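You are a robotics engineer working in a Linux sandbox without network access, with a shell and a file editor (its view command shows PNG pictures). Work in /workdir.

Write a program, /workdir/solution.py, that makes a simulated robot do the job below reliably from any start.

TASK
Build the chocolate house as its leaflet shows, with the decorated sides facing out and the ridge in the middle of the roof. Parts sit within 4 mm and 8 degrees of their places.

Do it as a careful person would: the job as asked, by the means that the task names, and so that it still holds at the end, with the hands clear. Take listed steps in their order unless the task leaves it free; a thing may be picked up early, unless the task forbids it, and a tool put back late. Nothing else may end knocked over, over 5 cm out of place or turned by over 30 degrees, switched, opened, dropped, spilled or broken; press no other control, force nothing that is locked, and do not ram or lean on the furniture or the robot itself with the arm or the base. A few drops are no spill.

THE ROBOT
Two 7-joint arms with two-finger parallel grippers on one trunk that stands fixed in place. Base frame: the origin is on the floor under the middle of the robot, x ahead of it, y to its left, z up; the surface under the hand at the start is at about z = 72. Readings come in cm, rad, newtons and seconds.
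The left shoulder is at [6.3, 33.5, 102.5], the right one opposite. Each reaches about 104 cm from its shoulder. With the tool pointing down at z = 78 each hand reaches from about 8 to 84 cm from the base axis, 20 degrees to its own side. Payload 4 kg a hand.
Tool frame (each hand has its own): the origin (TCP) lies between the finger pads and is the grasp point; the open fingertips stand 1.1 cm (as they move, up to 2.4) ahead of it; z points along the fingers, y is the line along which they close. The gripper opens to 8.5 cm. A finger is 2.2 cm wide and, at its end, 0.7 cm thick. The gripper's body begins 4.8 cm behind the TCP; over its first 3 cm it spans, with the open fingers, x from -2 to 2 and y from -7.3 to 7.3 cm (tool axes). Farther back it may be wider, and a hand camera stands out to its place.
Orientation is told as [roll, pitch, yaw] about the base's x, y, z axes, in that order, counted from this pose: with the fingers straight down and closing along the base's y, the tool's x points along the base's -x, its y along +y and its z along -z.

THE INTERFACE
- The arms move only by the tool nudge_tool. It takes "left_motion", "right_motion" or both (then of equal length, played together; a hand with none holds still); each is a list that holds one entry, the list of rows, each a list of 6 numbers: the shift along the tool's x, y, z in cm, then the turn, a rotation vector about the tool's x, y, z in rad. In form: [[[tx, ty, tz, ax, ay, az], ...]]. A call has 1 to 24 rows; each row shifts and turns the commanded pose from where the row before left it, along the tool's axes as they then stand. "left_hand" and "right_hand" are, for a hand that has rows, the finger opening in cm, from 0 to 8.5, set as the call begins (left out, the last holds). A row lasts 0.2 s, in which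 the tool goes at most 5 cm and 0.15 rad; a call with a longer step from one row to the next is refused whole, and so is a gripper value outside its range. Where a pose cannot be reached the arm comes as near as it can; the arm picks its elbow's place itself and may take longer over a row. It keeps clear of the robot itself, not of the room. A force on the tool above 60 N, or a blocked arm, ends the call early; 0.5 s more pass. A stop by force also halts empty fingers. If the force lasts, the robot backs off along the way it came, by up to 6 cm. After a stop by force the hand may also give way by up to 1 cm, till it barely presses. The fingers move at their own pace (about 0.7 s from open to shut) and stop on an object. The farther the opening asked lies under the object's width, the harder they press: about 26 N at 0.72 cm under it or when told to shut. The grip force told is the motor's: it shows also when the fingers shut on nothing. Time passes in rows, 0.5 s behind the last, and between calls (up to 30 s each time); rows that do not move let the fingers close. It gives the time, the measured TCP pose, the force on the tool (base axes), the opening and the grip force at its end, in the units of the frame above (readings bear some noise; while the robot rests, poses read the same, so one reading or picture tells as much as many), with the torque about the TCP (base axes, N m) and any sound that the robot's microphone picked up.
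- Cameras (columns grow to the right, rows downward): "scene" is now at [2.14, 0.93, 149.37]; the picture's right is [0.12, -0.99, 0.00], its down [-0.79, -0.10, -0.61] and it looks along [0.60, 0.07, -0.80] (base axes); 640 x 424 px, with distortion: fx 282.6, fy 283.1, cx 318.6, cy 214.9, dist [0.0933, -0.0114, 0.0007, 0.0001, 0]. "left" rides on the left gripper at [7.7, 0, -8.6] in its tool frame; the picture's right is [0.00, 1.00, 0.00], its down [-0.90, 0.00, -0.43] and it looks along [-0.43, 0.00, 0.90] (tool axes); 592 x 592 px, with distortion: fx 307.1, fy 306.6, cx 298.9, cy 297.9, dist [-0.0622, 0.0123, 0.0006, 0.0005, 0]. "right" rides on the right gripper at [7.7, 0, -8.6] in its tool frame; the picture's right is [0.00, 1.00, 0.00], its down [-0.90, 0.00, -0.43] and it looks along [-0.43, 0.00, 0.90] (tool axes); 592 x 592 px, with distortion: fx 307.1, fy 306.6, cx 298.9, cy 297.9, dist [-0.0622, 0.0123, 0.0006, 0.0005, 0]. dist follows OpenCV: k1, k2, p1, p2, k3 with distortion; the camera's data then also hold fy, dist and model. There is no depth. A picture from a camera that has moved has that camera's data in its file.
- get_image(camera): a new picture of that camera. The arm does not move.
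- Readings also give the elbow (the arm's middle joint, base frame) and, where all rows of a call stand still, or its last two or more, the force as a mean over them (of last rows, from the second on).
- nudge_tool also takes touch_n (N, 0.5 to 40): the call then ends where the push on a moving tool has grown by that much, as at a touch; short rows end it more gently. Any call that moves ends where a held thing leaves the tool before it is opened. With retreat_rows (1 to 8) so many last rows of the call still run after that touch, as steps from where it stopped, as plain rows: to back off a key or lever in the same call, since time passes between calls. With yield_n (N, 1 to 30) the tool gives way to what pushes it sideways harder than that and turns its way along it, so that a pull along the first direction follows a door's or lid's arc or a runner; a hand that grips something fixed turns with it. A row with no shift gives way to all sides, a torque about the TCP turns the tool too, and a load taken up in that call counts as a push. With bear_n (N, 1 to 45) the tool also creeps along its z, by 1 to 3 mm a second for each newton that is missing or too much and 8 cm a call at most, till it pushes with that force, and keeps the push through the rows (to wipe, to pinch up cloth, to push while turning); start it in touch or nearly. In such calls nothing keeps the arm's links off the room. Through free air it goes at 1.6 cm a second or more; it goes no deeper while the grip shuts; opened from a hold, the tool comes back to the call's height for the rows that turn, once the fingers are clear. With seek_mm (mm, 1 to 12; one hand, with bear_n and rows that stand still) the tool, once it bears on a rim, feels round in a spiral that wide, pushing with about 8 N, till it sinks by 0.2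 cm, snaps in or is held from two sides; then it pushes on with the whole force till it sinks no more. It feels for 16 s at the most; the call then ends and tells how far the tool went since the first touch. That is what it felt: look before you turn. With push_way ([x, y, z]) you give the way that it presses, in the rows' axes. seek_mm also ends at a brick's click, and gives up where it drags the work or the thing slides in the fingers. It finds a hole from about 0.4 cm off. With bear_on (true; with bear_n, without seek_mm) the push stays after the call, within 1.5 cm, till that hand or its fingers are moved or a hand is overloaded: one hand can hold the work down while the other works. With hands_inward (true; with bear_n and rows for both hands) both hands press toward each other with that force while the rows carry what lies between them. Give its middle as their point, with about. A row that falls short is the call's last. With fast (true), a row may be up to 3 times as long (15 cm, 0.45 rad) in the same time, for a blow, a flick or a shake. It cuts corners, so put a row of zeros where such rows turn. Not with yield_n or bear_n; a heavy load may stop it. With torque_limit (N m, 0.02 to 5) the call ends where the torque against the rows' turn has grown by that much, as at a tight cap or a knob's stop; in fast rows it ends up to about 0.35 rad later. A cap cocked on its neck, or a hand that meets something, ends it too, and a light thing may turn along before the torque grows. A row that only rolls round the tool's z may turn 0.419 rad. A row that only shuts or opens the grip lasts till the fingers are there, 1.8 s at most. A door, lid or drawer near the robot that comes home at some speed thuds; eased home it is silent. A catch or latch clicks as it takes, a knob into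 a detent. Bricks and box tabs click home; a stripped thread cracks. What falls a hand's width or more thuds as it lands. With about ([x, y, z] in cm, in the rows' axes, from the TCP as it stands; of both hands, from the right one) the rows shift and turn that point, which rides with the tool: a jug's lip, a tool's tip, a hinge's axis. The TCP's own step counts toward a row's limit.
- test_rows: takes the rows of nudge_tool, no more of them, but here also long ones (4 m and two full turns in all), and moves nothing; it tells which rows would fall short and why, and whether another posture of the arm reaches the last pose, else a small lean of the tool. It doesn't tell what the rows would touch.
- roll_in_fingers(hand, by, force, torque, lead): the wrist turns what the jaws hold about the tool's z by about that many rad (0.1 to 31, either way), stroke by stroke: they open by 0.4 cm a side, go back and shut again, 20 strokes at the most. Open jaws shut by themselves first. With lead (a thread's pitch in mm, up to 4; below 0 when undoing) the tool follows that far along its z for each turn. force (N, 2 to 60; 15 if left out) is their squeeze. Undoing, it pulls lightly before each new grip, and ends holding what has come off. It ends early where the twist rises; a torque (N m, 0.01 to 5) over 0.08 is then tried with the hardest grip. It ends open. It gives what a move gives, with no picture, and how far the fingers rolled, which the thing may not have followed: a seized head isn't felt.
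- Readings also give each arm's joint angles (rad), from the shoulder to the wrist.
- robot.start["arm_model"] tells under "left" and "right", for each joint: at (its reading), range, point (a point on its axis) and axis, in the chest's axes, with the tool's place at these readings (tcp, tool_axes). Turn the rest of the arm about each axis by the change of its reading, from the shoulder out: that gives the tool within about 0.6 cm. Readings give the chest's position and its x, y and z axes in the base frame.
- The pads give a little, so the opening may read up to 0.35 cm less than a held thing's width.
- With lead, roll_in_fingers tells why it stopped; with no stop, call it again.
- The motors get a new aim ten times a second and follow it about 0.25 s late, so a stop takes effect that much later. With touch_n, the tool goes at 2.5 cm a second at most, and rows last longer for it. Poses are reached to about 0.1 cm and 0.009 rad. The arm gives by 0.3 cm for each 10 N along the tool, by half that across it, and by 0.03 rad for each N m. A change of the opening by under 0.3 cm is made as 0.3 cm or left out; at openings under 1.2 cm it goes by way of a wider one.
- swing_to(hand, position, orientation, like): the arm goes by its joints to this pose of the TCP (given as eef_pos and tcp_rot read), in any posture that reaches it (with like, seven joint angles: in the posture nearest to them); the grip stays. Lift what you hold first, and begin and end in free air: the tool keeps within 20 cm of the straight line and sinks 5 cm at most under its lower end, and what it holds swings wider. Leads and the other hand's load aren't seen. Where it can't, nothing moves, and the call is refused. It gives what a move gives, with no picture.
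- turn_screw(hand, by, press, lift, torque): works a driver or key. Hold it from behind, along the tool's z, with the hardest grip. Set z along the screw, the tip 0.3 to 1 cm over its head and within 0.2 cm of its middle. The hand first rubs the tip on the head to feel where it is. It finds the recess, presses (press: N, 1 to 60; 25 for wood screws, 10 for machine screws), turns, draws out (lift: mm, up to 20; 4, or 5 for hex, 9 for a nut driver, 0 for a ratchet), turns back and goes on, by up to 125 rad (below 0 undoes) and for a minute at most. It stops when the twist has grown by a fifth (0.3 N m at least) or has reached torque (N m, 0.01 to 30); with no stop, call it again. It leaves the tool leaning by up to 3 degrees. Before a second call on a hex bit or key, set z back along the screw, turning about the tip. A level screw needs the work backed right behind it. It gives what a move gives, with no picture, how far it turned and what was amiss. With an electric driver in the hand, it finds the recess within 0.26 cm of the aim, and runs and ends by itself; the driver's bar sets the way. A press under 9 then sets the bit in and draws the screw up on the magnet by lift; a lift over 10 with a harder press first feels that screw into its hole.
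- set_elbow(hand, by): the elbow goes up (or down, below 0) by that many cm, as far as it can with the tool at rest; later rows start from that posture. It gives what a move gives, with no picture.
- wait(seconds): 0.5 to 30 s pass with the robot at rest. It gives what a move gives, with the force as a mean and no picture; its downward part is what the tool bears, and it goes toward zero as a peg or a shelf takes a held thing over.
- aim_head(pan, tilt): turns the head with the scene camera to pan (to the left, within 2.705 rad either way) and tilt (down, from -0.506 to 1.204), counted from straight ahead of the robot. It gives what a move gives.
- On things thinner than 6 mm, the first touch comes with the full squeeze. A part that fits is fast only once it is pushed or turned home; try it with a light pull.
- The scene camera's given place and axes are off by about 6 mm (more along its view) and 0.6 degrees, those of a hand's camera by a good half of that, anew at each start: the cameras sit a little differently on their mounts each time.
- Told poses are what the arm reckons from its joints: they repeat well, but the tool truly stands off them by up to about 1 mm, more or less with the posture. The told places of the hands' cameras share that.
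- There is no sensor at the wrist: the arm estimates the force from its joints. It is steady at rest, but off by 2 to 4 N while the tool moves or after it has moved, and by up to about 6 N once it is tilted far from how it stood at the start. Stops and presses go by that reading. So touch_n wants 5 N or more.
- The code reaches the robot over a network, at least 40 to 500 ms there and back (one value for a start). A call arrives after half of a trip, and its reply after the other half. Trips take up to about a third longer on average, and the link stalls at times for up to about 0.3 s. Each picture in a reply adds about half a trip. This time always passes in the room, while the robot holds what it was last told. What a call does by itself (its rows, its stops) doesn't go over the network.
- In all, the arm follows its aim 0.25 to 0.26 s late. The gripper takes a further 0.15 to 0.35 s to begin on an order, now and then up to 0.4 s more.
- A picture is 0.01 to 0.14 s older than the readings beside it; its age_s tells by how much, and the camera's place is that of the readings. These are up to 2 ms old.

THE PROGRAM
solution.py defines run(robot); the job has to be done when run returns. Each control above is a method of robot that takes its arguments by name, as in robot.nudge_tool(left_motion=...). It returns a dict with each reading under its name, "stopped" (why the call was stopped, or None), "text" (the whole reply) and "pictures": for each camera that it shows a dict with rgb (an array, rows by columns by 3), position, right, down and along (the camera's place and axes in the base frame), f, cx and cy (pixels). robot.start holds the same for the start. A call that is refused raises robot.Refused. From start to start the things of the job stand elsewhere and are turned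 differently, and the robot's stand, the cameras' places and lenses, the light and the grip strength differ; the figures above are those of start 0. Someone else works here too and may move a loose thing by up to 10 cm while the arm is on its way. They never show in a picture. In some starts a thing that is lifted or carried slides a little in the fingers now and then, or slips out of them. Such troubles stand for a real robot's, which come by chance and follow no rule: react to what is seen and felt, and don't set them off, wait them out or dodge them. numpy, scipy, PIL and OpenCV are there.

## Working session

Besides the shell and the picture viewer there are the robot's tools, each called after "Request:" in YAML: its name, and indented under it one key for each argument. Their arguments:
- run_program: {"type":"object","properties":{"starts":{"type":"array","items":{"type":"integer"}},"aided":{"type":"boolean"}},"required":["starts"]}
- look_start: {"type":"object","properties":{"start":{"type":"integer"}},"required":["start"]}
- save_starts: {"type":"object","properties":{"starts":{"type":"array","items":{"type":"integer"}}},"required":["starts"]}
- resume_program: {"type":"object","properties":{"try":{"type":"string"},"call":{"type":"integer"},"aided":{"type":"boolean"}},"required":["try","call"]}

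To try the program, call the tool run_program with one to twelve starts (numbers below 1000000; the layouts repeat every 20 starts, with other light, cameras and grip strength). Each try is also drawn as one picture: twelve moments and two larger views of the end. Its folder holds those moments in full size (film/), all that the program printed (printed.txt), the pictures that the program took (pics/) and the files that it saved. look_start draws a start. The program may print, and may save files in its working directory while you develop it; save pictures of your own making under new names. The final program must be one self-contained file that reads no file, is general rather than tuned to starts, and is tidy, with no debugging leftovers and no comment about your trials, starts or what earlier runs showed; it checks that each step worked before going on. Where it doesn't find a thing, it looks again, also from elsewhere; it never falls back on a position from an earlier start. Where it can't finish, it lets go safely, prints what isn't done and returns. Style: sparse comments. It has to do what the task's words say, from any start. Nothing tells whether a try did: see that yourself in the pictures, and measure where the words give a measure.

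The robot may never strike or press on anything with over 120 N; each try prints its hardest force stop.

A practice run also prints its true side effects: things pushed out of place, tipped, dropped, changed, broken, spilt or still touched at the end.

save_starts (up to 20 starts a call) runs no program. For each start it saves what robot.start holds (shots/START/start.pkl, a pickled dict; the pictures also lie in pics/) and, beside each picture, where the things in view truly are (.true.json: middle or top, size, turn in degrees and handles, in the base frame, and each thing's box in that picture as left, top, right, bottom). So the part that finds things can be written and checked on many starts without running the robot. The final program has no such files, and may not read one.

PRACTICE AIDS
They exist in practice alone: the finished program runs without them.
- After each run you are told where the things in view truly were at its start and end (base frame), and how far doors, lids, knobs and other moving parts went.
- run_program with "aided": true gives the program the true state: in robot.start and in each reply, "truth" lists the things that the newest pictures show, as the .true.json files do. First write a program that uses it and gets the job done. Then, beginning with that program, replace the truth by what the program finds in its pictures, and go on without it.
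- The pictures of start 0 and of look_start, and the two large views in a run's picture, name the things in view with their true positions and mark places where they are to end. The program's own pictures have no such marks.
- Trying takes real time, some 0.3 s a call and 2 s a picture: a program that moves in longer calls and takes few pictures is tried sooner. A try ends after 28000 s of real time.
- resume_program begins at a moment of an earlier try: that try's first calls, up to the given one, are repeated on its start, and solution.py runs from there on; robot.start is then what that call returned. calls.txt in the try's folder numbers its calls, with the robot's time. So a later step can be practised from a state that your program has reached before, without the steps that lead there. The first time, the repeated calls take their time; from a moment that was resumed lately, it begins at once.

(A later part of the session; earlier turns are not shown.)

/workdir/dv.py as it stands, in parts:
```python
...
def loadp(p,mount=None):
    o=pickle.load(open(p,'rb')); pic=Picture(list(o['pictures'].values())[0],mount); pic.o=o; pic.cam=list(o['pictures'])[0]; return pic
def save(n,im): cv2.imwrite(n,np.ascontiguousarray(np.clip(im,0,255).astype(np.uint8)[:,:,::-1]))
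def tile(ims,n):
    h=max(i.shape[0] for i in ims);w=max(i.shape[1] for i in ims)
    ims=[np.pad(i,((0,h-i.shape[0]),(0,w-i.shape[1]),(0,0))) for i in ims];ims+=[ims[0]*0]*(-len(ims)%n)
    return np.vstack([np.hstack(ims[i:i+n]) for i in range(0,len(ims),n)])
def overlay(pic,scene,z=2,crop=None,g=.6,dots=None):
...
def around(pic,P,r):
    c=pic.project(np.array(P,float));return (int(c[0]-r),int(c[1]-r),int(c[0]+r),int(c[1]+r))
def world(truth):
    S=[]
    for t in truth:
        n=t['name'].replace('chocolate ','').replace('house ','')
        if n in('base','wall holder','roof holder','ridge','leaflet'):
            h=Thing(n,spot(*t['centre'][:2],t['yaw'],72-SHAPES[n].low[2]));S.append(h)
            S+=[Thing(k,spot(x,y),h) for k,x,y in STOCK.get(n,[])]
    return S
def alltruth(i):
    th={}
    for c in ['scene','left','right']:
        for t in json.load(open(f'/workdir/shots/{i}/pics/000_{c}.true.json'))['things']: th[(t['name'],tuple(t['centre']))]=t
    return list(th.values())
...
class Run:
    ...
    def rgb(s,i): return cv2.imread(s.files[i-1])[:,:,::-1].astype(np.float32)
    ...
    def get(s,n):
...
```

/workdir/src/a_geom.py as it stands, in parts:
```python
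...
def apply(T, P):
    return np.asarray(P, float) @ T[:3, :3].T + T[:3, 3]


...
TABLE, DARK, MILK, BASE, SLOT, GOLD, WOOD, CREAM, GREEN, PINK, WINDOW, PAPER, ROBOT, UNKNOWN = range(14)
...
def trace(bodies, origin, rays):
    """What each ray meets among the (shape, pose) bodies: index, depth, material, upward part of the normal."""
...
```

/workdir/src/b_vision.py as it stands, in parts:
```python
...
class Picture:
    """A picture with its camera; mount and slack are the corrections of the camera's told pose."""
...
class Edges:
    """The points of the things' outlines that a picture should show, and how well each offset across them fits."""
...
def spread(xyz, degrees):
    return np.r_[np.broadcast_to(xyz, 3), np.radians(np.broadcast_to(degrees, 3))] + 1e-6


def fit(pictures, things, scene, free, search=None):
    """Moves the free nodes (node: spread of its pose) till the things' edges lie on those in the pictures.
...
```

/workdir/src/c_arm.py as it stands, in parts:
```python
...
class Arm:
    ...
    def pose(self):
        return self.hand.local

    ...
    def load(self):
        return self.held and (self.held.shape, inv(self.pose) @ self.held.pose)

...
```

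View /workdir/runs/005_start3/film.png

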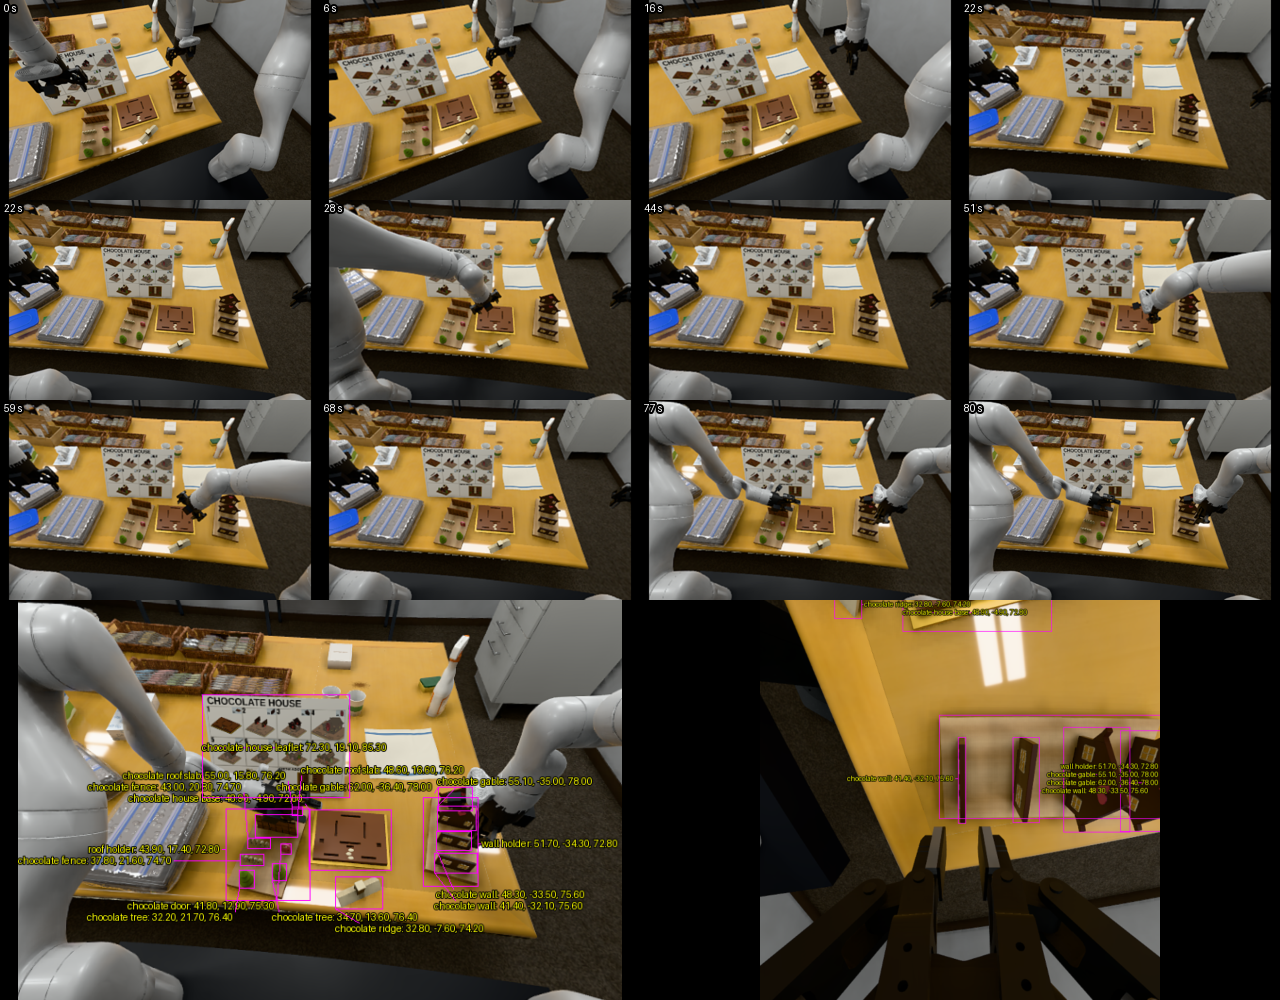

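```bash
cd /workdir; cat > g2.py <<'E'
from dv import *
for s in (3,0,2):
    r=Run('005_start%d'%s)
    print([t['name'] for t in r.truth[1]])
E
python3 g2.py
```

```text
['chocolate house base', 'chocolate gable', 'chocolate gable', 'chocolate wall', 'chocolate wall', 'chocolate door', 'chocolate tree', 'chocolate tree', 'chocolate fence', 'chocolate fence', 'chocolate roof slab', 'chocolate roof slab', 'chocolate ridge', 'wide stock bag', 'wall holder', 'green tea sachet']
['chocolate house base', 'chocolate gable', 'chocolate gable', 'chocolate wall', 'chocolate wall', 'chocolate door', 'chocolate tree', 'chocolate tree', 'chocolate fence', 'chocolate fence', 'chocolate roof slab', 'chocolate roof slab', 'chocolate ridge', 'wide stock bag', 'roof holder']
['chocolate house base', 'chocolate gable', 'chocolate gable', 'chocolate wall', 'chocolate wall', 'chocolate door', 'chocolate tree', 'chocolate tree', 'chocolate fence', 'chocolate fence', 'chocolate roof slab', 'chocolate roof slab', 'chocolate ridge', 'wide stock bag', 'roof holder', 'wall holder']
```

Request:
save_starts:
  starts: [20,21,22,23,24,25,26,27,28,29,30,31,32,33,34,35,36,37,38,39]

```text
shots/20: start.pkl, pics/000_scene.true.json, pics/000_right.true.json, pics/000_left.true.json
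shots/21: start.pkl, pics/000_scene.true.json, pics/000_right.true.json, pics/000_left.true.json
shots/22: start.pkl, pics/000_scene.true.json, pics/000_right.true.json, pics/000_left.true.json
shots/23: start.pkl, pics/000_scene.true.json, pics/000_right.true.json, pics/000_left.true.json
shots/24: start.pkl, pics/000_scene.true.json, pics/000_right.true.json, pics/000_left.true.json
shots/25: start.pkl, pics/000_scene.true.json, pics/000_right.true.json, pics/000_left.true.json
shots/26: start.pkl, pics/000_scene.true.json, pics/000_right.true.json, pics/000_left.true.json
shots/27: start.pkl, pics/000_scene.true.json, pics/000_right.true.json, pics/000_left.true.json
shots/28: start.pkl, pics/000_scene.true.json, pics/000_right.true.json, pics/000_left.true.json
shots/29: start.pkl, pics/000_scene.true.json, pics/000_right.true.json, pics/000_left.true.json
shots/30: start.pkl, pics/000_scene.true.json, pics/000_right.true.json, pics/000_left.true.json
shots/31: start.pkl, pics/000_scene.true.json, pics/000_right.true.json, pics/000_left.true.json
shots/32: start.pkl, pics/000_scene.true.json, pics/000_right.true.json, pics/000_left.true.json
shots/33: start.pkl, pics/000_scene.true.json, pics/000_right.true.json, pics/000_left.true.json
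shots/34: start.pkl, pics/000_scene.true.json, pics/000_right.true.json, pics/000_left.true.json
shots/35: start.pkl, pics/000_scene.true.json, pics/000_right.true.json, pics/000_left.true.json
shots/36: start.pkl, pics/000_scene.true.json, pics/000_right.true.json, pics/000_left.true.json
shots/37: start.pkl, pics/000_scene.true.json, pics/000_right.true.json, pics/000_left.true.json
shots/38: start.pkl, pics/000_scene.true.json, pics/000_right.true.json, pics/000_left.true.json
shots/39: start.pkl, pics/000_scene.true.json, pics/000_right.true.json, pics/000_left.true.json
```

```bash
cd /workdir; cat > g3.py <<'E'
from dv import *
ims=[cv2.imread(f'shots/{i}/pics/000_scene.png')[:,:,::-1] for i in range(20,40)]
save('v/a.png',tile([cv2.resize(i,None,fx=.6,fy=.6,interpolation=cv2.INTER_AREA) for i in ims],4))
E
sleep 2; python3 g3.py
```

```text
(no output)
```

View /workdir/v/a.png

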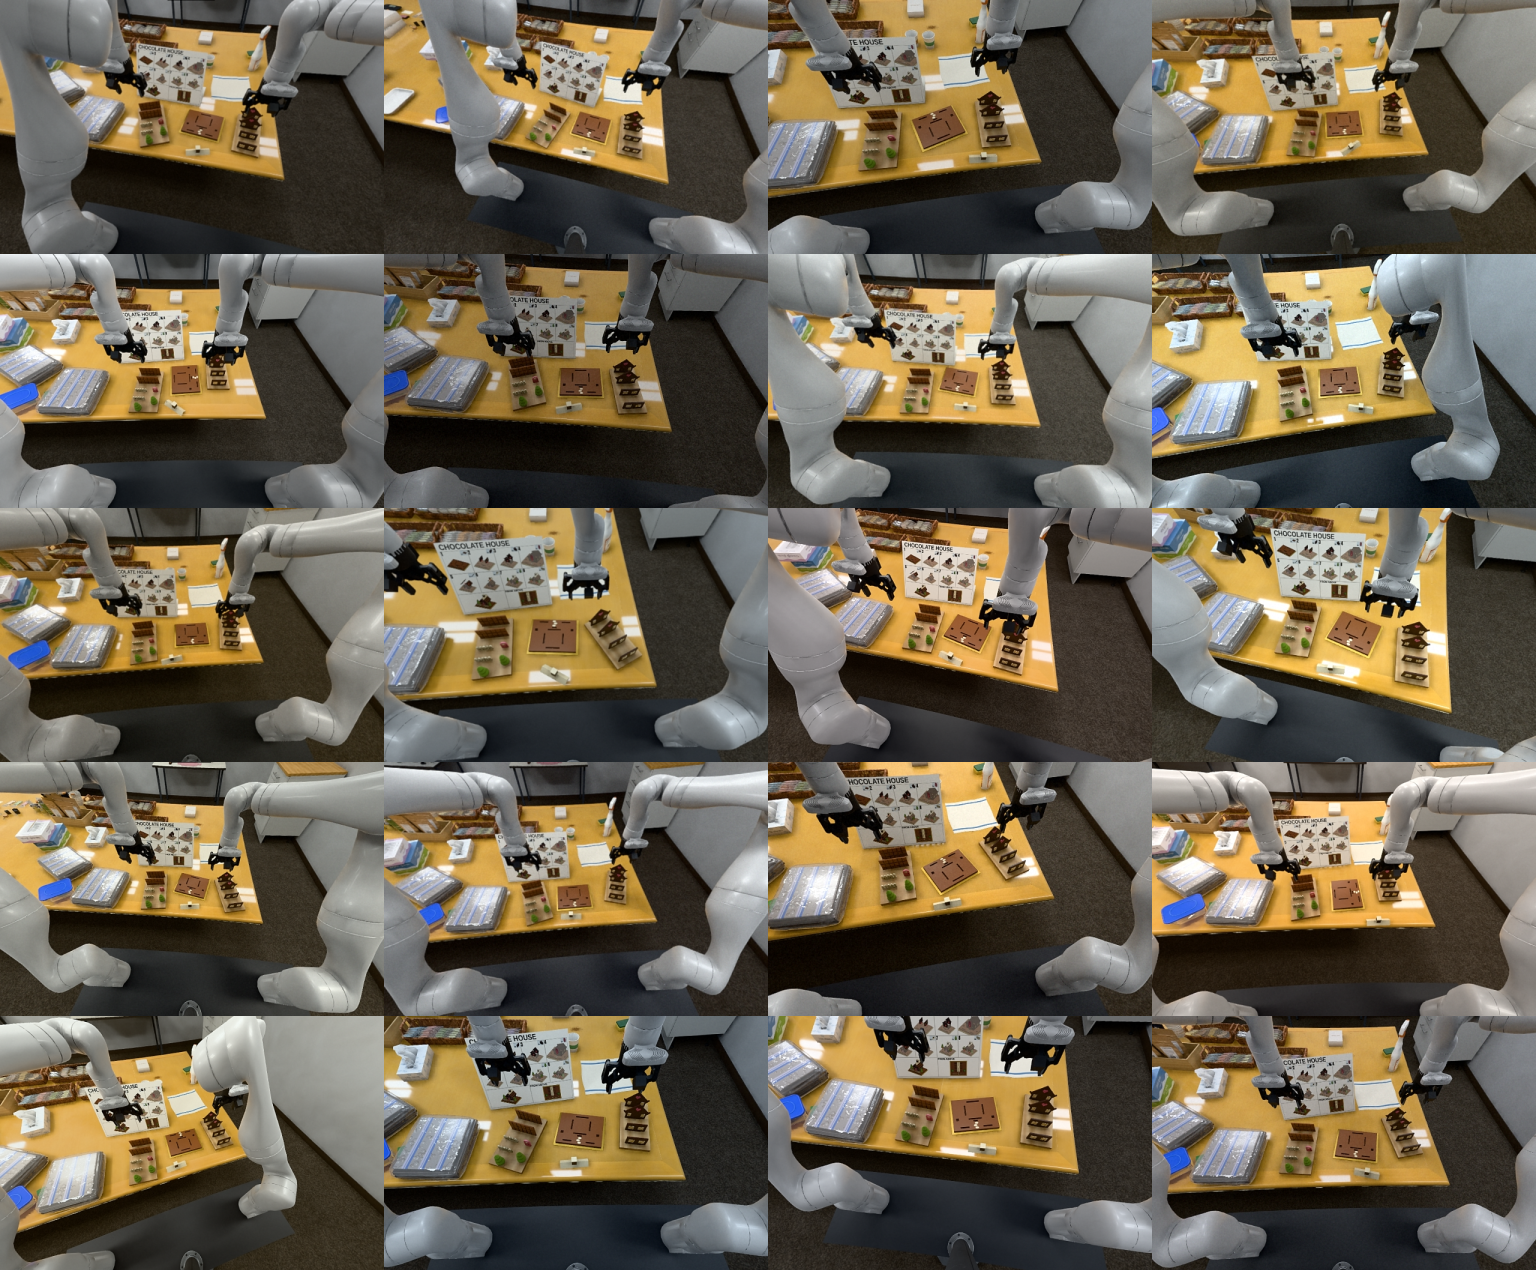

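```bash
cd /workdir; cat > g4.py <<'E'
from dv import *
for i in range(20):
    a={t['name']:t for t in alltruth(i)};b={t['name']:t for t in alltruth(i+20)}
    print(i,[(n[-6:],a[n]['centre'][:2],a[n]['yaw'],b[n]['centre'][:2],b[n]['yaw']) for n in ('chocolate house base','wall holder') if n in a and n in b])
E
python3 g4.py
```

```text
0 [('e base', [65.6, 6.2], -98.0, [65.6, 6.2], -98.0), ('holder', [63.4, -18.2], -97.0, [63.4, -18.2], -97.0)]
1 [('e base', [49.7, 3.3], -96.0, [49.7, 3.3], -96.0), ('holder', [48.8, -20.2], -90.0, [48.8, -20.2], -90.0)]
2 [('e base', [49.0, 3.7], 108.0, [49.0, 3.7], 108.0), ('holder', [48.2, -21.9], -92.0, [48.2, -21.9], -92.0)]
3 [('e base', [48.9, -4.9], -90.0, [48.9, -4.9], -90.0), ('holder', [51.7, -34.3], -102.0, [51.7, -34.3], -102.0)]
4 [('e base', [61.6, 3.1], 4.0, [61.6, 3.1], 4.0), ('holder', [66.8, -16.7], -90.0, [66.8, -16.7], -90.0)]
5 [('e base', [58.9, 0.9], -87.0, [58.9, 0.9], -87.0), ('holder', [55.8, -21.8], -83.0, [55.8, -21.8], -83.0)]
6 [('e base', [57.4, 2.6], -100.0, [57.4, 2.6], -100.0), ('holder', [55.4, -22.3], -90.0, [55.4, -22.2], -90.0)]
7 [('e base', [50.7, -5.8], -93.0, [50.7, -5.7], -93.0), ('holder', [50.2, -34.2], -109.0, [50.2, -34.2], -109.0)]
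8 [('e base', [58.3, -4.3], -90.0, [58.3, -4.3], -90.0), ('holder', [57.9, -29.0], -99.0, [57.9, -29.0], -99.0)]
9 [('e base', [46.1, 6.9], 86.0, [46.1, 6.9], 86.0), ('holder', [43.0, -19.2], -62.0, [43.0, -19.1], -62.0)]
10 [('e base', [58.9, 9.2], -105.0, [58.9, 9.2], -105.0), ('holder', [53.5, -13.9], -96.0, [53.5, -13.9], -96.0)]
11 [('e base', [46.9, 7.8], -102.0, [46.9, 7.8], -102.0), ('holder', [41.3, -18.7], -87.0, [41.3, -18.7], -87.0)]
12 [('e base', [60.2, 3.8], -103.0, [60.2, 3.8], -103.0), ('holder', [54.8, -20.8], -77.0, [54.8, -20.8], -77.0)]
13 [('e base', [51.5, -3.1], -89.0, [51.5, -3.0], -89.0), ('holder', [57.3, -31.9], -107.0, [57.3, -31.9], -107.0)]
14 [('e base', [58.4, -5.9], 115.0, [58.4, -5.9], 115.0)]
15 [('e base', [62.5, -4.3], 5.0, [62.5, -4.3], 5.0), ('holder', [69.8, -29.2], -89.0, [69.9, -29.2], -89.0)]
16 [('e base', [54.0, -13.7], 89.0, [54.0, -13.7], 89.0), ('holder', [54.5, -37.7], -88.0, [54.5, -37.7], -88.0)]
17 [('e base', [50.7, -2.8], -99.0, [50.7, -2.7], -99.0), ('holder', [52.7, -27.8], -98.0, [52.7, -27.8], -98.0)]
18 [('e base', [48.8, 0.1], -77.0, [48.8, 0.1], -77.0), ('holder', [49.1, -28.4], -95.0, [49.1, -28.4], -95.0)]
19 [('e base', [48.2, -8.2], -99.0, [48.2, -8.2], -99.0), ('holder', [53.8, -32.3], -79.0, [53.8, -32.3], -79.0)]
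```

```bash
cd /workdir; cat > g5.py <<'E'
from dv import *
class R: pass
names="TABLE, DARK, MILK, BASE, SLOT, GOLD, WOOD, CREAM, GREEN, PINK, WINDOW, PAPER, ROBOT".split(', ')
data=[]
def collect(p,scene,tag,step=1):
    H,W=p.rgb.shape[:2]
    U,V=np.meshgrid(np.arange(0,W,step),np.arange(0,H,step));px=np.stack([U,V],-1).astype(float)
    rays=p.rays(px);idx,d,m,up=trace([(t.shape,t.pose) for t in scene],p.pose[:3,3],rays)
    P=p.pose[:3,3]+rays*d[:,None]
    L=(idx*1000+m*30+(up*5).round()).reshape(U.shape).astype(np.float32)
    ok=(cv2.dilate(L,np.ones((3,3)))==cv2.erode(L,np.ones((3,3)))).ravel()
    c=p.rgb[::step,::step].reshape(-1,3)
    b=[t for t in scene if t.name=='base'][0].pose[:3,3]
    tab=ok&(m==TABLE)&(abs(P[:,0]-b[0])<14)&(abs(P[:,1]-b[1])<30)
    if tab.sum()<300:return
    ref=np.median(c[tab],0)
    ok&=(m!=TABLE)|tab
    data.append((tag,ref,c[ok],m[ok],up[ok]))
for i in range(40):
    r=R();r.start=pickle.load(open(f'shots/{i}/start.pkl','rb'));arms=[Arm(r,s) for s in('left','right')]
    W=world(alltruth(i));scene=W+[t for a in arms for t in (a.hand,*a.links)]
    for c in('scene','left','right'):
        p=Picture(r.start['pictures'][c]);th=[t for t in W if t.name!='leaflet']
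        f=fit([p],th,scene,{p.slack:spread(.5,.6)},[p.slack]);h,n=np.sum(list(f.values()),0)
        if n>200 and h/n>.5: collect(p,scene,(i,c),1 if c=='scene' else 2)
r=Run('005_start2')
for n,(tag,d) in r.snaps.items():
    if tag=='fit' and n%3==0:
        k=r.get(n);fit(**k)
        for p in k['pictures']: collect(p,k['scene'],('run',p.idx),2)
pickle.dump(data,open('v/col.pkl','wb'))
print(len(data))
for t,ref,*_ in data: print(t,ref,end='; ')
E
time python3 g5.py
```

```text
173
(0, 'scene') [206. 166.  73.]; (0, 'left') [218. 170.  76.]; (0, 'right') [198. 155.  66.]; (1, 'scene') [195. 154.  70.]; (1, 'left') [205. 163.  74.]; (1, 'right') [204. 165.  77.]; (2, 'scene') [205. 142.  49.]; (2, 'left') [194. 144.  52.]; (2, 'right') [174. 135.  51.]; (3, 'scene') [175. 138.  57.]; (3, 'left') [188. 139.  56.]; (3, 'right') [201. 150.  61.]; (4, 'scene') [171. 125.  45.]; (4, 'left') [172. 125.  43.]; (4, 'right') [167. 122.  51.]; (5, 'scene') [224. 177.  86.]; (5, 'left') [234. 189.  96.]; (5, 'right') [212. 169.  84.]; (6, 'scene') [197. 148.  58.]; (6, 'left') [203. 151.  60.]; (6, 'right') [190. 142.  61.]; (7, 'scene') [188. 145.  64.]; (7, 'left') [193. 150.  69.]; (7, 'right') [181. 140.  60.]; (8, 'scene') [194. 143.  57.]; (8, 'left') [174. 127.  50.]; (8, 'right') [201. 157.  68.]; (9, 'scene') [177. 139.  69.]; (9, 'left') [254. 206. 107.]; (9, 'right') [208. 166.  83.]; (10, 'scene') [225. 181.  88.]; (10, 'left') [223. 177.  86.]; (10, 'right') [218. 165.  79.]; (11, 'scene') [186. 139.  55.]; (11, 'left') [155. 119.  47.]; (11, 'right') [200. 148.  62.]; (12, 'scene') [182. 144.  65.]; (12, 'left') [197. 153.  68.]; (12, 'right') [199. 152.  67.]; (13, 'scene') [184. 150.  68.]; (13, 'left') [178. 143.  71.]; (13, 'right') [200. 157.  74.]; (14, 'scene')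 [195. 149.  67.]; (14, 'left') [195. 153.  67.]; (14, 'right') [194. 144.  66.]; (15, 'scene') [189. 144.  62.]; (15, 'left') [211. 155.  67.]; (15, 'right') [193. 150.  67.]; (16, 'scene') [236. 182.  89.]; (16, 'left') [221. 168.  83.]; (16, 'right') [215. 176.  92.]; (17, 'scene') [185. 143.  63.]; (17, 'left') [178. 135.  58.]; (17, 'right') [220. 161.  69.]; (18, 'scene') [151. 118.  45.]; (18, 'left') [181. 136.  52.]; (18, 'right') [190. 148.  59.]; (19, 'scene') [191. 148.  60.]; (19, 'left') [209. 164.  69.]; (19, 'right') [207. 162.  69.]; (20, 'scene') [188. 145.  64.]; (20, 'left') [217. 166.  72.]; (20, 'right') [205. 167.  81.]; (21, 'scene') [206. 160.  73.]; (21, 'left') [208. 155.  70.]; (21, 'right') [206. 158.  73.]; (22, 'scene') [173. 135.  57.]; (22, 'left') [193. 147.  64.]; (22, 'right') [227. 176.  79.]; (23, 'scene') [201. 153.  60.]; (23, 'left') [182. 149.  56.]; (23, 'right') [226. 170.  64.]; (24, 'scene') [207. 161.  75.]; (24, 'left') [196. 154.  71.]; (24, 'right') [221. 172.  78.]; (25, 'scene') [144. 111.  47.]; (25, 'left') [208. 164.  73.]; (25, 'right') [199. 158.  71.]; (26, 'scene') [221. 174.  85.]; (26, 'left') [239. 192.  96.]; (26, 'right') [234. 186.  94.]; (27, 'scene') [213. 177.  90.]; (27, 'left') [201. 158.  77.]; (27, 'right') [214. 170.  88.]; (28, 'scene') [194. 146.  51.]; (28, 'left') [165. 125.  43.]; (28, 'right') [187. 145.  54.]; (29, 'scene') [179. 143.  63.]; (29, 'left') [186. 148.  66.]; (29, 'right') [200. 158.  70.]; (30, 'scene') [228. 171.  80.]; (30, 'left') [205. 157.  71.]; (30, 'right') [203. 163.  76.]; (31, 'scene') [237. 190.  89.]; (31, 'left') [182. 144.  69.]; (31, 'right') [227. 172.  77.]; (32, 'scene') [208. 161.  68.]; (32, 'left') [208. 158.  67.]; (32, 'right') [190. 151.  68.]; (33, 'scene')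 [196. 150.  62.]; (33, 'left') [175. 143.  65.]; (33, 'right') [197. 151.  69.]; (34, 'scene') [209. 160.  71.]; (34, 'left') [196. 149.  62.]; (34, 'right') [199. 151.  65.]; (35, 'scene') [230. 170.  73.]; (35, 'left') [208. 157.  70.]; (35, 'right') [215. 164.  79.]; (36, 'scene') [211. 162.  66.]; (36, 'left') [245. 178.  72.]; (36, 'right') [242. 185.  82.]; (37, 'scene') [176. 143.  63.]; (37, 'left') [163. 132.  59.]; (37, 'right') [194. 154.  73.]; (38, 'scene') [201. 155.  69.]; (38, 'left') [210. 161.  72.]; (38, 'right') [181. 142.  62.]; (39, 'scene') [183. 141.  62.]; (39, 'left') [190. 146.  66.]; (39, 'right') [189. 161.  75.]; ('run', 2) [190. 141.  51.]; ('run', 5) [161. 126.  47.]; ('run', 12) [154. 121.  48.]; ('run', 13) [199. 148.  56.]; ('run', 14) [187. 139.  52.]; ('run', 15) [157. 123.  49.]; ('run', 17) [141. 108.  38.]; ('run', 20) [149. 115.  36.]; ('run', 21) [187. 140.  63.]; ('run', 22) [189.  142.5  64. ]; ('run', 23) [164. 126.  42.]; ('run', 25) [153. 119.  49.]; ('run', 28) [149. 116.  40.]; ('run', 29) [197. 146.  51.]; ('run', 30) [196. 145.  53.]; ('run', 31) [147. 114.  40.]; ('run', 33) [156. 121.  44.]; ('run', 36) [154. 119.  43.]; ('run', 37) [195. 146.  58.]; ('run', 38) [210. 157.  62.]; ('run', 39) [155. 120.  44.]; ('run', 41) [189. 140.  48.]; ('run', 44) [174. 128.  43.]; ('run', 45) [134. 102.  32.]; ('run', 46) [145. 111.  36.]; ('run', 47) [185. 136.  46.]; ('run', 49) [207. 153.  50.]; ('run', 52) [168. 123.  38.]; ('run', 53) [133. 101.  31.]; ('run', 54) [138. 105.  33.]; ('run', 55) [163. 119.  37.]; ('run', 57) [166. 122.  39.]; ('run', 60) [155. 113.  31.]; ('run', 61) [147. 112.  36.]; ('run', 62) [136. 104.  33.]; ('run', 63) [157. 114.  30.]; ('run', 65) [147. 112.  30.]; ('run', 68) [157. 121.  43.]; ('run',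 69) [186. 137.  45.]; ('run', 70) [187. 138.  45.]; ('run', 71) [152. 117.  41.]; ('run', 76) [165. 121.  35.]; ('run', 77) [159. 122.  45.]; ('run', 78) [151. 110.  31.]; ('run', 79) [155. 119.  44.]; ('run', 82) [158. 115.  33.]; ('run', 83) [160.5 124.   46. ]; ('run', 84) [159. 116.  33.]; ('run', 85) [162. 125.  46.]; ('run', 88) [154. 112.  31.]; ('run', 89) [142. 109.  39.]; ('run', 90) [152. 111.  30.]; ('run', 91) [159. 123.  45.]; 
real	1m38.690s
user	3m13.154s
sys	0m2.054s
```

```bash
cd /workdir; cat > g6.py <<'E'
from dv import *
names="TABLE, DARK, MILK, BASE, SLOT, GOLD, WOOD, CREAM, GREEN, PINK, WINDOW, PAPER, ROBOT".split(', ')
data=pickle.load(open('v/col.pkl','rb'))
REF=np.array([200,155,68.])
def feat(c):
    l=np.log(c+20);return np.stack([l.mean(-1),l[...,0]-l[...,1],l[...,1]-l[...,2]],-1)
rng=np.random.default_rng(0)
for grp,sel in(('start',lambda t:t[0]!='run'),('run',lambda t:t[0]=='run')):
  print(grp)
  for m,n in enumerate(names):
    for lo,hi in((.85,1.1),(.3,.85),(-1,.3)):
        C=[]
        for t,ref,c,mm,up in data:
            k=np.nonzero((mm==m)&(up>lo)&(up<=hi))[0]
            if sel(t) and len(k)>3: C.append(c[rng.choice(k,min(len(k),100))]*REF/ref)
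        if len(C)>3:
            k=len(C);C=np.vstack(C);F=feat(C);q=np.percentile(F,[16,50,84],axis=0)
            print('%-6s %4.1f n=%3d'%(n,lo,k),np.median(C,0).round(),q[1],(q[2]-q[0])/2)
E
python3 g6.py
```

```text
start
TABLE   0.8 n=120 [200. 155.  68.] [5.01 0.23 0.68] [0.08 0.01 0.07]
DARK    0.8 n= 36 [60. 38. 29.] [4.11 0.32 0.14] [0.23 0.12 0.1 ]
DARK    0.3 n= 17 [51. 26. 10.] [3.83 0.45 0.38] [0.14 0.07 0.15]
DARK   -1.0 n=110 [41. 22.  2.] [3.64 0.37 0.63] [0.14 0.06 0.11]
MILK    0.8 n= 27 [131.  86.  56.] [4.67 0.35 0.32] [0.16 0.06 0.12]
MILK   -1.0 n=105 [65. 33.  2.] [3.84 0.47 0.81] [0.16 0.05 0.12]
BASE    0.8 n=120 [132.  85.  54.] [4.66 0.37 0.36] [0.1  0.05 0.11]
BASE   -1.0 n= 30 [66. 35.  0.] [3.84 0.45 0.96] [0.08 0.03 0.11]
SLOT    0.8 n= 95 [49. 24.  5.] [3.75 0.45 0.45] [0.27 0.1  0.2 ]
GOLD    0.8 n=119 [204. 168.  66.] [5.03 0.18 0.78] [0.23 0.02 0.16]
WOOD    0.8 n=120 [156. 127.  88.] [4.95 0.17 0.31] [0.17 0.02 0.06]
WOOD   -1.0 n= 78 [99. 66. 16.] [4.27 0.32 0.88] [0.21 0.03 0.17]
CREAM   0.8 n=117 [229. 220. 187.] [5.44 0.03 0.15] [0.06 0.01 0.06]
CREAM   0.3 n=119 [187. 176. 143.] [5.24 0.06 0.19] [0.13 0.01 0.06]
CREAM  -1.0 n= 63 [90. 74. 40.] [4.45 0.15 0.45] [0.16 0.02 0.08]
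GREEN   0.3 n= 91 [ 78. 104.  17.] [ 4.34 -0.24  1.2 ] [0.15 0.03 0.09]
GREEN  -1.0 n= 12 [65. 67.  9.] [4.1  0.   1.06] [0.14 0.09 0.19]
PINK    0.8 n= 19 [212. 126. 145.] [ 5.18  0.47 -0.12] [0.08 0.04 0.07]
PINK   -1.0 n= 87 [96. 35. 24.] [4.19 0.73 0.24] [0.19 0.09 0.13]
WINDOW -1.0 n= 77 [121.  95.  49.] [4.64 0.2  0.51] [0.16 0.03 0.13]
PAPER   0.3 n= 90 [171. 166. 153.] [5.21 0.03 0.07] [0.37 0.07 0.11]
PAPER  -1.0 n= 37 [200. 167. 128.] [5.13 0.02 0.1 ] [0.19 0.11 0.32]
ROBOT   0.8 n=120 [8. 9. 7.] [3.34 0.   0.01] [0.92 0.08 0.11]
ROBOT   0.3 n= 40 [128. 129. 130.] [ 5.   -0.01  0.  ] [0.58 0.05 0.1 ]
ROBOT  -1.0 n=120 [27. 21. 10.] [3.65 0.04 0.06] [0.94 0.1  0.16]
run
TABLE   0.8 n= 53 [200. 155.  68.] [5.01 0.23 0.69] [0.14 0.01 0.15]
DARK    0.8 n= 14 [42. 19.  8.] [3.71 0.42 0.22] [0.42 0.15 0.2 ]
DARK    0.3 n= 19 [44. 20.  6.] [3.7  0.45 0.35] [0.31 0.13 0.22]
DARK   -1.0 n= 49 [35. 13.  0.] [3.52 0.47 0.45] [0.22 0.12 0.29]
MILK    0.8 n= 13 [109.  64.  21.] [4.33 0.44 0.72] [0.26 0.06 0.26]
MILK    0.3 n= 24 [102.  58.  17.] [4.25 0.45 0.74] [0.3  0.04 0.26]
MILK   -1.0 n= 31 [81. 43.  3.] [3.96 0.47 0.95] [0.26 0.07 0.19]
BASE    0.8 n= 49 [117.  69.  28.] [4.42 0.44 0.58] [0.31 0.06 0.36]
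BASE   -1.0 n= 29 [70. 38.  0.] [3.87 0.45 0.99] [0.1  0.03 0.12]
SLOT    0.8 n= 51 [53. 28.  4.] [3.8  0.42 0.48] [0.46 0.16 0.35]
GOLD    0.8 n= 50 [158. 126.  27.] [4.67 0.19 1.12] [0.45 0.03 0.32]
WOOD    0.8 n= 53 [194. 160. 134.] [5.2  0.17 0.15] [0.21 0.03 0.15]
WOOD   -1.0 n= 43 [114.  78.  17.] [4.37 0.32 0.95] [0.14 0.02 0.14]
CREAM   0.8 n= 38 [214. 205. 206.] [ 5.43  0.03 -0.01] [0.15 0.01 0.08]
CREAM   0.3 n= 36 [199. 189. 186.] [5.35 0.04 0.02] [0.09 0.02 0.05]
CREAM  -1.0 n= 15 [120. 102.  74.] [4.76 0.14 0.23] [0.3  0.04 0.18]
GREEN   0.3 n= 31 [ 80. 105.  16.] [ 4.33 -0.25  1.19] [0.33 0.03 0.23]
GREEN  -1.0 n= 32 [72. 83.  5.] [ 4.14 -0.14  1.34] [0.23 0.17 0.32]
PINK    0.8 n=  8 [164.  93. 109.] [ 4.93  0.54 -0.25] [0.64 0.34 0.19]
PINK    0.3 n=  5 [167.  81.  81.] [ 4.82  0.55 -0.  ] [0.36 0.28 0.18]
PINK   -1.0 n= 26 [130.  50.  53.] [ 4.51  0.76 -0.08] [0.35 0.1  0.2 ]
WINDOW -1.0 n= 36 [132. 100.  30.] [4.56 0.24 0.74] [0.34 0.07 0.49]
ROBOT   0.8 n= 42 [12.  8.  2.] [3.32 0.09 0.12] [0.29 0.1  0.17]
ROBOT   0.3 n= 53 [17. 11.  3.] [3.39 0.15 0.21] [0.27 0.1  0.22]
ROBOT  -1.0 n= 53 [28. 19.  4.] [3.58 0.19 0.32] [0.86 0.12 0.3 ]
```

```bash
cd /workdir; grep -n "TAKE tree" -A48 runs/005_start2/log.txt | cut -c1-200
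```

```text
262:[210 390s] TAKE tree left cost 1.2 lean 0 at [33.05 31.86 73.73] grip [0.   0.56 2.89] [ 0.   -0.26 -0.97] [1. 0. 0.] q [ 0.03  0.67 -0.01  2.17  0.01  0.56 -0.01] -> [ 0.26  0.74 -0.07  1.94 -0.5
263-[210 390s]   travel left [34.53 31.83 88.  ] q [ 0.02  0.39 -0.02  2.03  0.    0.99 -0.01]
264-[211 398s]     nudge l 13 [34.46 31.82 88.09] q [-0.02  0.38 -0.07  2.03  0.02  0.99 -0.02] w 5.04 F [-0.7, 0.4, -3.5]  
265-[211 398s]   travel right [59.49 -3.84 92.84] q [ 0.08  1.07 -0.17  0.82 -0.64  1.62  0.67]
266-[212 400s]     nudge r 2 [47.54  1.81 93.59] q [ 0.42  0.61 -0.21  1.42 -0.15  1.06  1.37] w 3.6 F [1.4, 0.0, 0.4]  
267-[213 403s]     nudge r 12 [59.45 -3.85 92.81] q [ 0.08  1.07 -0.15  0.83 -0.66  1.62  0.68] w 8.52 F [2.1, 3.8, 0.6]  
268-[213 403s]   watch 5.0s [68.82 -4.54 99.62]
269-[214 403s]  fit#160 pics [72] 0.2s older 133/140 fence 50/50 fence 54/74 tree 36/56 tree 42/55 | holder [0.07 0.02 0.08] [ 0.2 -0.2  0.1]
270-[215 405s]     nudge l 3 [34.48 31.77 83.93] q [-0.01  0.47 -0.06  2.08  0.02  0.85 -0.03] w 5.04 F [-1.1, 0.6, -1.9]  
271-[216 409s]     nudge l 17 [33.55 31.75 76.51] q [ 0.01  0.65 -0.04  2.16  0.04  0.6  -0.05] w 5.04 F [0.7, -0.1, -1.3]  
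272-[217 409s]  fit#162 pics [73] 0.2s older 68/91 fence 32/38 fence 55/75 tree 15/29 tree 32/44 | holder [-0.03 -0.04  0.04] [-0.2 -0.   0.1]
273-[218 412s]     nudge l 4 [33.57 31.75 76.56] q [ 0.01  0.65 -0.04  2.16  0.04  0.6  -0.05] w 3.52 F [0.7, 0.2, -0.8]  
274-[219 413s]     nudge l 3 [33.65 31.74 78.09] q [ 0.    0.61 -0.05  2.15  0.04  0.65 -0.05] w 3.52 F [-0.9, 0.3, -1.6]  
275-[219 413s] PUT tree base [ 8.2 -2.6  0. ] q [ 0.26  0.74 -0.07  1.94 -0.53  0.34 -1.7 ]
276-[219 413s]   travel left [48.85 13.38 83.03] q [ 0.32  0.57  0.04  1.91 -0.46  0.56 -1.79]
277-[220 415s]     nudge l 4 [33.62 31.8  86.03] q [-0.01  0.41 -0.06  2.09  0.02  0.9  -0.04] w 3.52 F [-0.6, 0.5, -2.1]  
278-[221 418s]     nudge l 15 [48.77 13.31 83.03] q [ 0.46  0.58  0.24  1.92 -0.65  0.6  -1.62] w 3.52 F [-1.7, -0.1, -2.0]  
279-[223 418s]  fit#166 pics [74, 75] 0.8s base 763/823 ridge 183/196  slab 50/67  slab 24/43 door 51/54 wall 50/77 wall 48/77 gable 22/39 gable 92/114 | base [0.02 0.07 0.01] [ 0.2 -0.1 -0.2]; slack 
280-[223 418s]  fit#167 pics [74, 75] 0.1s tree 26/43 | pads [ 0.21 -0.03 -0.13] [-0.   4.6 -0. ]
281-[224 423s]     nudge l 12 [48.76 12.61 77.76] q [ 0.29  0.69  0.05  1.98 -0.83  0.43 -1.39] w 3.52 F [-0.4, -1.1, -2.7]  
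282-[226 423s]  fit#170 pics [76, 77] 0.9s base 670/748 ridge 175/184  slab 49/67  slab 37/39 door 52/54 wall 12/18 wall 55/79 gable 17/25 gable 85/113 | base [-0.05  0.01  0.01] [ 0.2 -0.1 -0.1]; sla
283-[226 423s]  fit#171 pics [76, 77] 0.1s tree 35/51 | pads [-0.45  0.02 -0.18] [ 0.  -3.4 -0. ]
284-[227 426s]     nudge l 2 [48.7  12.94 77.55] q [ 0.39  0.69  0.14  1.95 -0.76  0.46 -1.49] w 3.52 F [-2.1, -1.1, -2.4]  
285-[229 426s]  fit#174 pics [78, 79] 0.8s base 641/716 ridge 180/188  slab 49/67  slab 38/38 door 51/54 wall 6/10 wall 55/79 gable 16/24 gable 84/112 | base [-0.02 -0.01  0.03] [ 0.1 -0.1  0.1]; slac
286-[229 426s]  fit#175 pics [78, 79] 0.1s tree 30/44 | pads [ 0.05 -0.01 -0.17] [-0.1 -0.1  0. ]
287-[230 428s]     nudge l 1 [48.73 12.85 77.31] q [ 0.39  0.7   0.14  1.95 -0.77  0.46 -1.49] w 3.52 F [-1.5, 0.1, -1.7]  
288-[231 430s]     nudge l 6 [48.67 12.81 76.53] q [ 0.38  0.71  0.12  1.95 -0.78  0.44 -1.46] w 3.52 F [-2.3, 0.0, -0.5] stopped in row 6 (left hand): the force on the tool changed by as much as was 
289-[232 431s]     nudge l 2 [48.74 12.82 77.35] q [ 0.39  0.69  0.13  1.96 -0.78  0.45 -1.48] w 3.52 F [-0.9, -0.5, -1.8]  
290-[234 431s]  fit#178 pics [80, 81] 0.7s base 639/712 ridge 179/187  slab 49/67  slab 37/38 door 50/54 wall 6/10 wall 54/80 gable 15/23 gable 82/113 | base [-0.01 -0.    0.02] [ 0.2 -0.1 -0. ]; slac
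291-[234 431s]  fit#179 pics [80, 81] 0.1s tree 31/56 | pads [-0.37 -0.02  0.68] [-0.1 -1.8  0. ]
292-[235 433s]     nudge l 2 [48.58 13.33 78.02] q [ 0.42  0.68  0.19  1.94 -0.73  0.5  -1.53] w 3.52 F [-2.0, 0.0, -1.7]  
293-[237 433s]  fit#182 pics [82, 83] 0.8s base 655/722 ridge 179/189  slab 49/67  slab 38/41 door 50/54 wall 7/12 wall 55/79 gable 15/23 gable 90/113 | base [ 0.01 -0.03  0.01] [ 0.2 -0.1 -0. ]; slac
294-[237 433s]  fit#183 pics [82, 83] 0.1s tree 29/43 | pads [ 0.37  0.04 -0.75] [ 0.1 -2.  -0. ]
295-[238 436s]     nudge l 2 [48.8  12.69 77.4 ] q [ 0.5   0.71  0.24  1.9  -0.68  0.53 -1.61] w 3.52 F [-1.2, -0.8, 0.2]  
296-[240 436s]  fit#186 pics [84, 85] 0.8s base 642/704 ridge 179/186  slab 50/67  slab 37/37 door 51/54 wall 5/9 wall 55/80 gable 15/23 gable 83/113 | base [0.01 0.06 0.04] [ 0.2 -0.  -0. ]; slack [-
297-[240 436s]  fit#187 pics [84, 85] 0.1s tree 41/57 | pads [-0.21 -0.01  0.55] [-0.1 -2.7  0. ]
298-[241 438s]     nudge l 2 [48.58 13.09 77.85] q [ 0.55  0.7   0.3   1.89 -0.64  0.57 -1.68] w 3.52 F [-1.7, -1.0, -3.3]  
299-[242 440s]     nudge l 7 [48.61 13.05 77.49] q [ 0.55  0.71  0.3   1.89 -0.64  0.56 -1.67] w 3.52 F [-0.9, 0.0, 0.8] stopped in row 5 (left hand): the force on the tool changed by as much as was a
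300-[243 441s]     nudge l 1 [48.66 13.07 77.91] q [ 0.55  0.7   0.3   1.88 -0.64  0.58 -1.68] w 3.52 F [-0.1, -1.1, -2.0]  
301-[245 441s]  fit#190 pics [86, 87] 0.8s base 639/701 ridge 184/187  slab 47/67  slab 35/39 door 49/54 wall 4/7 wall 52/80 gable 14/22 gable 90/113 | base [ 0.03 -0.02  0.05] [0.2 0.  0.1]; slack [-
302-[245 441s]  fit#191 pics [86, 87] 0.1s tree 41/52 | pads [ 0.03 -0.    0.02] [-0.  -0.5 -0. ]
303-[246 443s]     nudge l 1 [48.68 13.04 77.9 ] q [ 0.57  0.71  0.32  1.88 -0.63  0.58 -1.7 ] w 3.52 F [-0.5, -0.6, -1.2]  
304-[247 445s]     nudge l 7 [48.72 13.04 77.5 ] q [ 0.56  0.72  0.31  1.88 -0.64  0.57 -1.69] w 3.52 F [-1.1, 0.2, -0.2] stopped in row 5 (left hand): the force on the tool changed by as much as was 
305-[248 446s]     nudge l 1 [48.54 13.01 77.93] q [ 0.57  0.7   0.31  1.88 -0.63  0.58 -1.69] w 3.52 F [-0.1, -0.3, -0.7]  
306-[250 446s]  fit#194 pics [88, 89] 0.8s base 646/700 ridge 183/186  slab 47/67  slab 36/41 door 49/54 wall 0/6 wall 52/80 gable 14/22 gable 86/113 | base [ 0.01 -0.01  0.05] [0.2 0.  0. ]; slack [ 
307-[250 446s]  fit#195 pics [88, 89] 0.1s tree 38/51 | pads [-0.03  0.02 -0.02] [0. 0. 0.]
308-[251 448s]     nudge l 1 [48.67 13.04 77.77] q [ 0.55  0.71  0.3   1.88 -0.64  0.57 -1.68] w 3.52 F [-2.3, 0.3, -1.9]  
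309-[252 450s]     nudge l 6 [48.71 13.03 77.49] q [ 0.56  0.71  0.3   1.89 -0.64  0.56 -1.68] w 3.52 F [-1.0, -0.4, -0.7] stopped in row 5 (left hand): the force on the tool changed by as much as was
310-[253 451s]     nudge l 1 [48.57 13.14 77.85] q [ 0.56  0.71  0.31  1.88 -0.63  0.58 -1.68] w 3.52 F [-1.1, 0.4, -1.0]  
```

```bash
cd /workdir; cat > g7.py <<'E'
from dv import *
r=Run('005_start2')
ims=[]
for n in (167,171):
    k=r.get(n);t=k['things'][0]
    for p in k['pictures']:
        rr=(150 if norm(p.pose[:3,3]-t.pose[:3,3])<20 else 60)
        c=around(p,apply(t.pose,t.shape.centre),rr)
        ims+=[overlay(p,None,240/rr,c,.6),overlay(p,k['scene'],240/rr,c,.6,Edges(p,k['things'],k['scene']))]
save('v/a.png',tile(ims,4))
E
python3 g7.py
```

```text
(no output)
```

View /workdir/v/a.png

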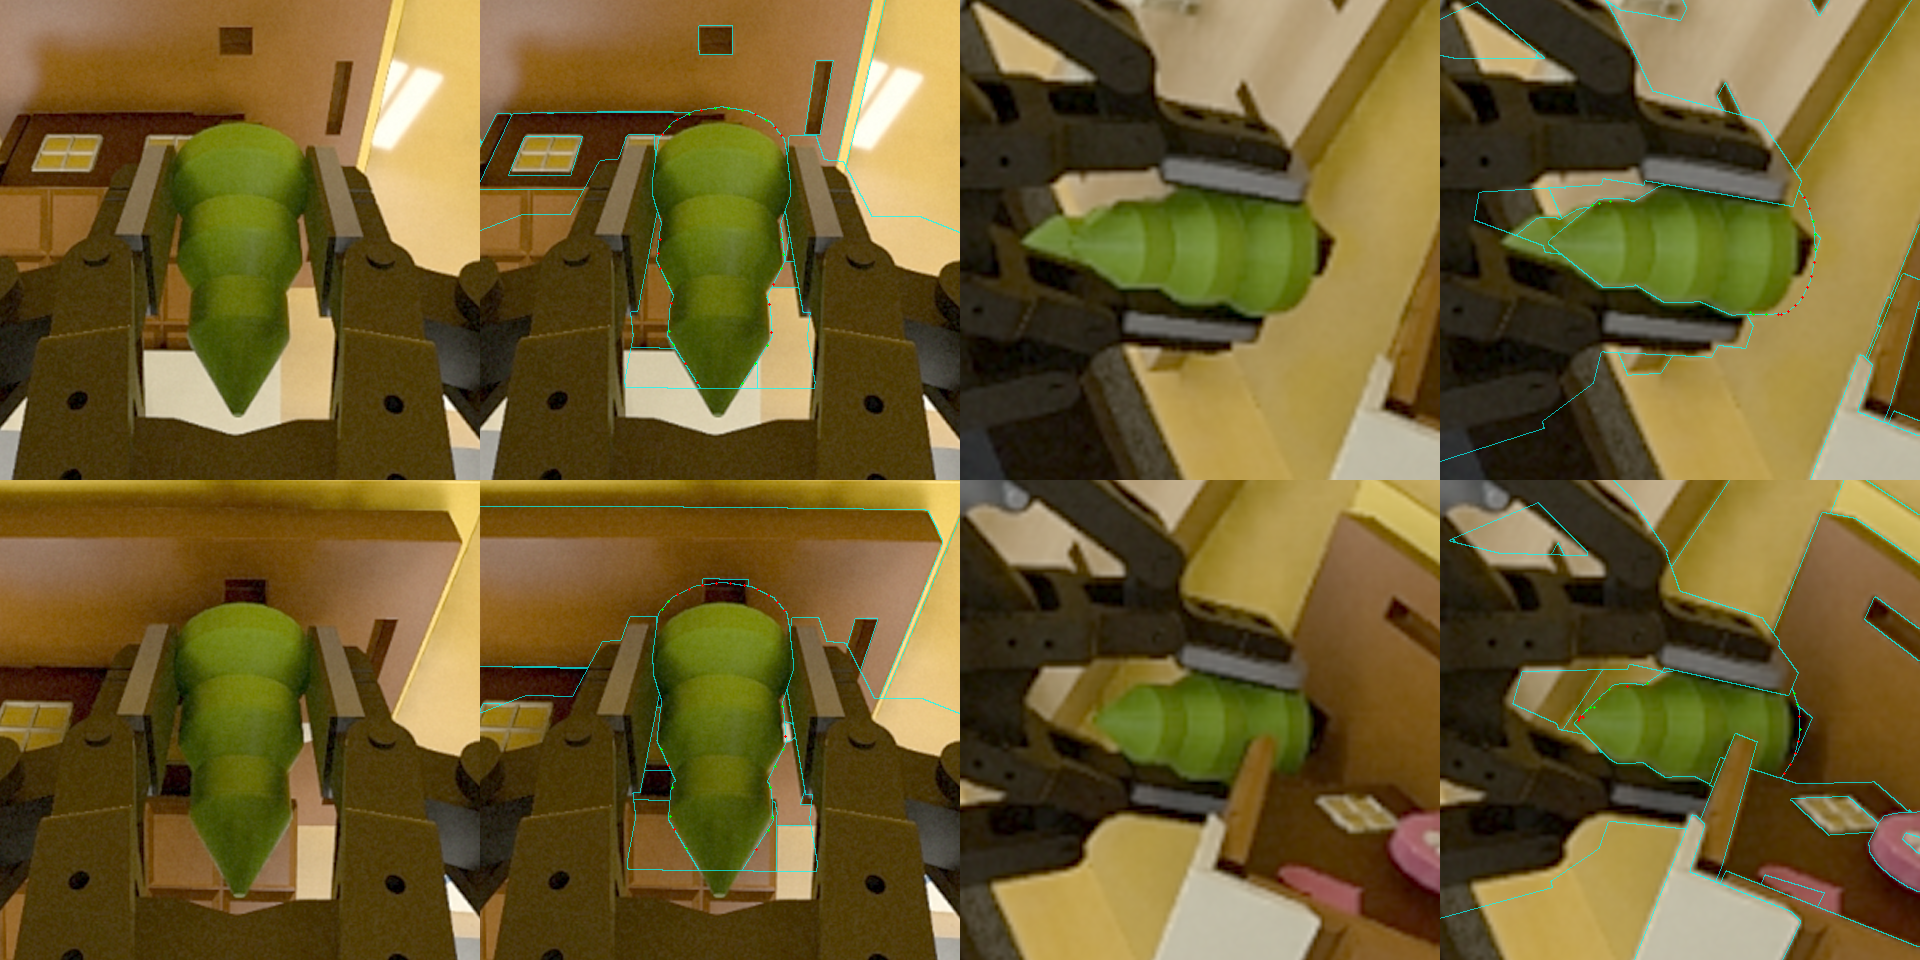

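```bash
cd /workdir; cat > g8.py <<'E'
from dv import *
ims=[]
for n in ('side','face','far','own'):
    p=loadp(f'runs/004_start1/tree_{n}.pkl');print(p.cam,p.o.keys(),p.pose[:3,3])
    ims.append(overlay(p,None,1.2,None,.6))
print(pickle.load(open('runs/004_start1/tree_pose.pkl','rb')).keys())
save('v/a.png',tile(ims,2))
E
python3 g8.py; python3 -c "
import json,glob
print(set(tuple(t['foot_top_z']) for f in glob.glob('/workdir/shots/*/pics/*.true.json') for t in json.load(open(f))['things'] if t['name']=='chocolate house base'))"
```

```text
right dict_keys(['stopped', 'text', 'taken', 'truth', 'pictures', 'state']) [ 47.8   -7.35 101.85]
right dict_keys(['stopped', 'text', 'taken', 'truth', 'pictures', 'state']) [ 45.36  -7.18 102.04]
right dict_keys(['stopped', 'text', 'taken', 'truth', 'pictures', 'state']) [ 44.64 -16.02 101.99]
left dict_keys(['stopped', 'text', 'taken', 'truth', 'pictures', 'state']) [ 37.28   7.88 108.2 ]
{(72.0, 73.7)}Traceback (most recent call last):
  File "/workdir/g8.py", line 6, in <module>
    print(pickle.load(open('runs/004_start1/tree_pose.pkl','rb')).keys())
          ^^^^^^^^^^^^^^^^^^^^^^^^^^^^^^^^^^^^^^^^^^^^^^^^^^^^^^^^^^^^
AttributeError: 'tuple' object has no attribute 'keys'
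```

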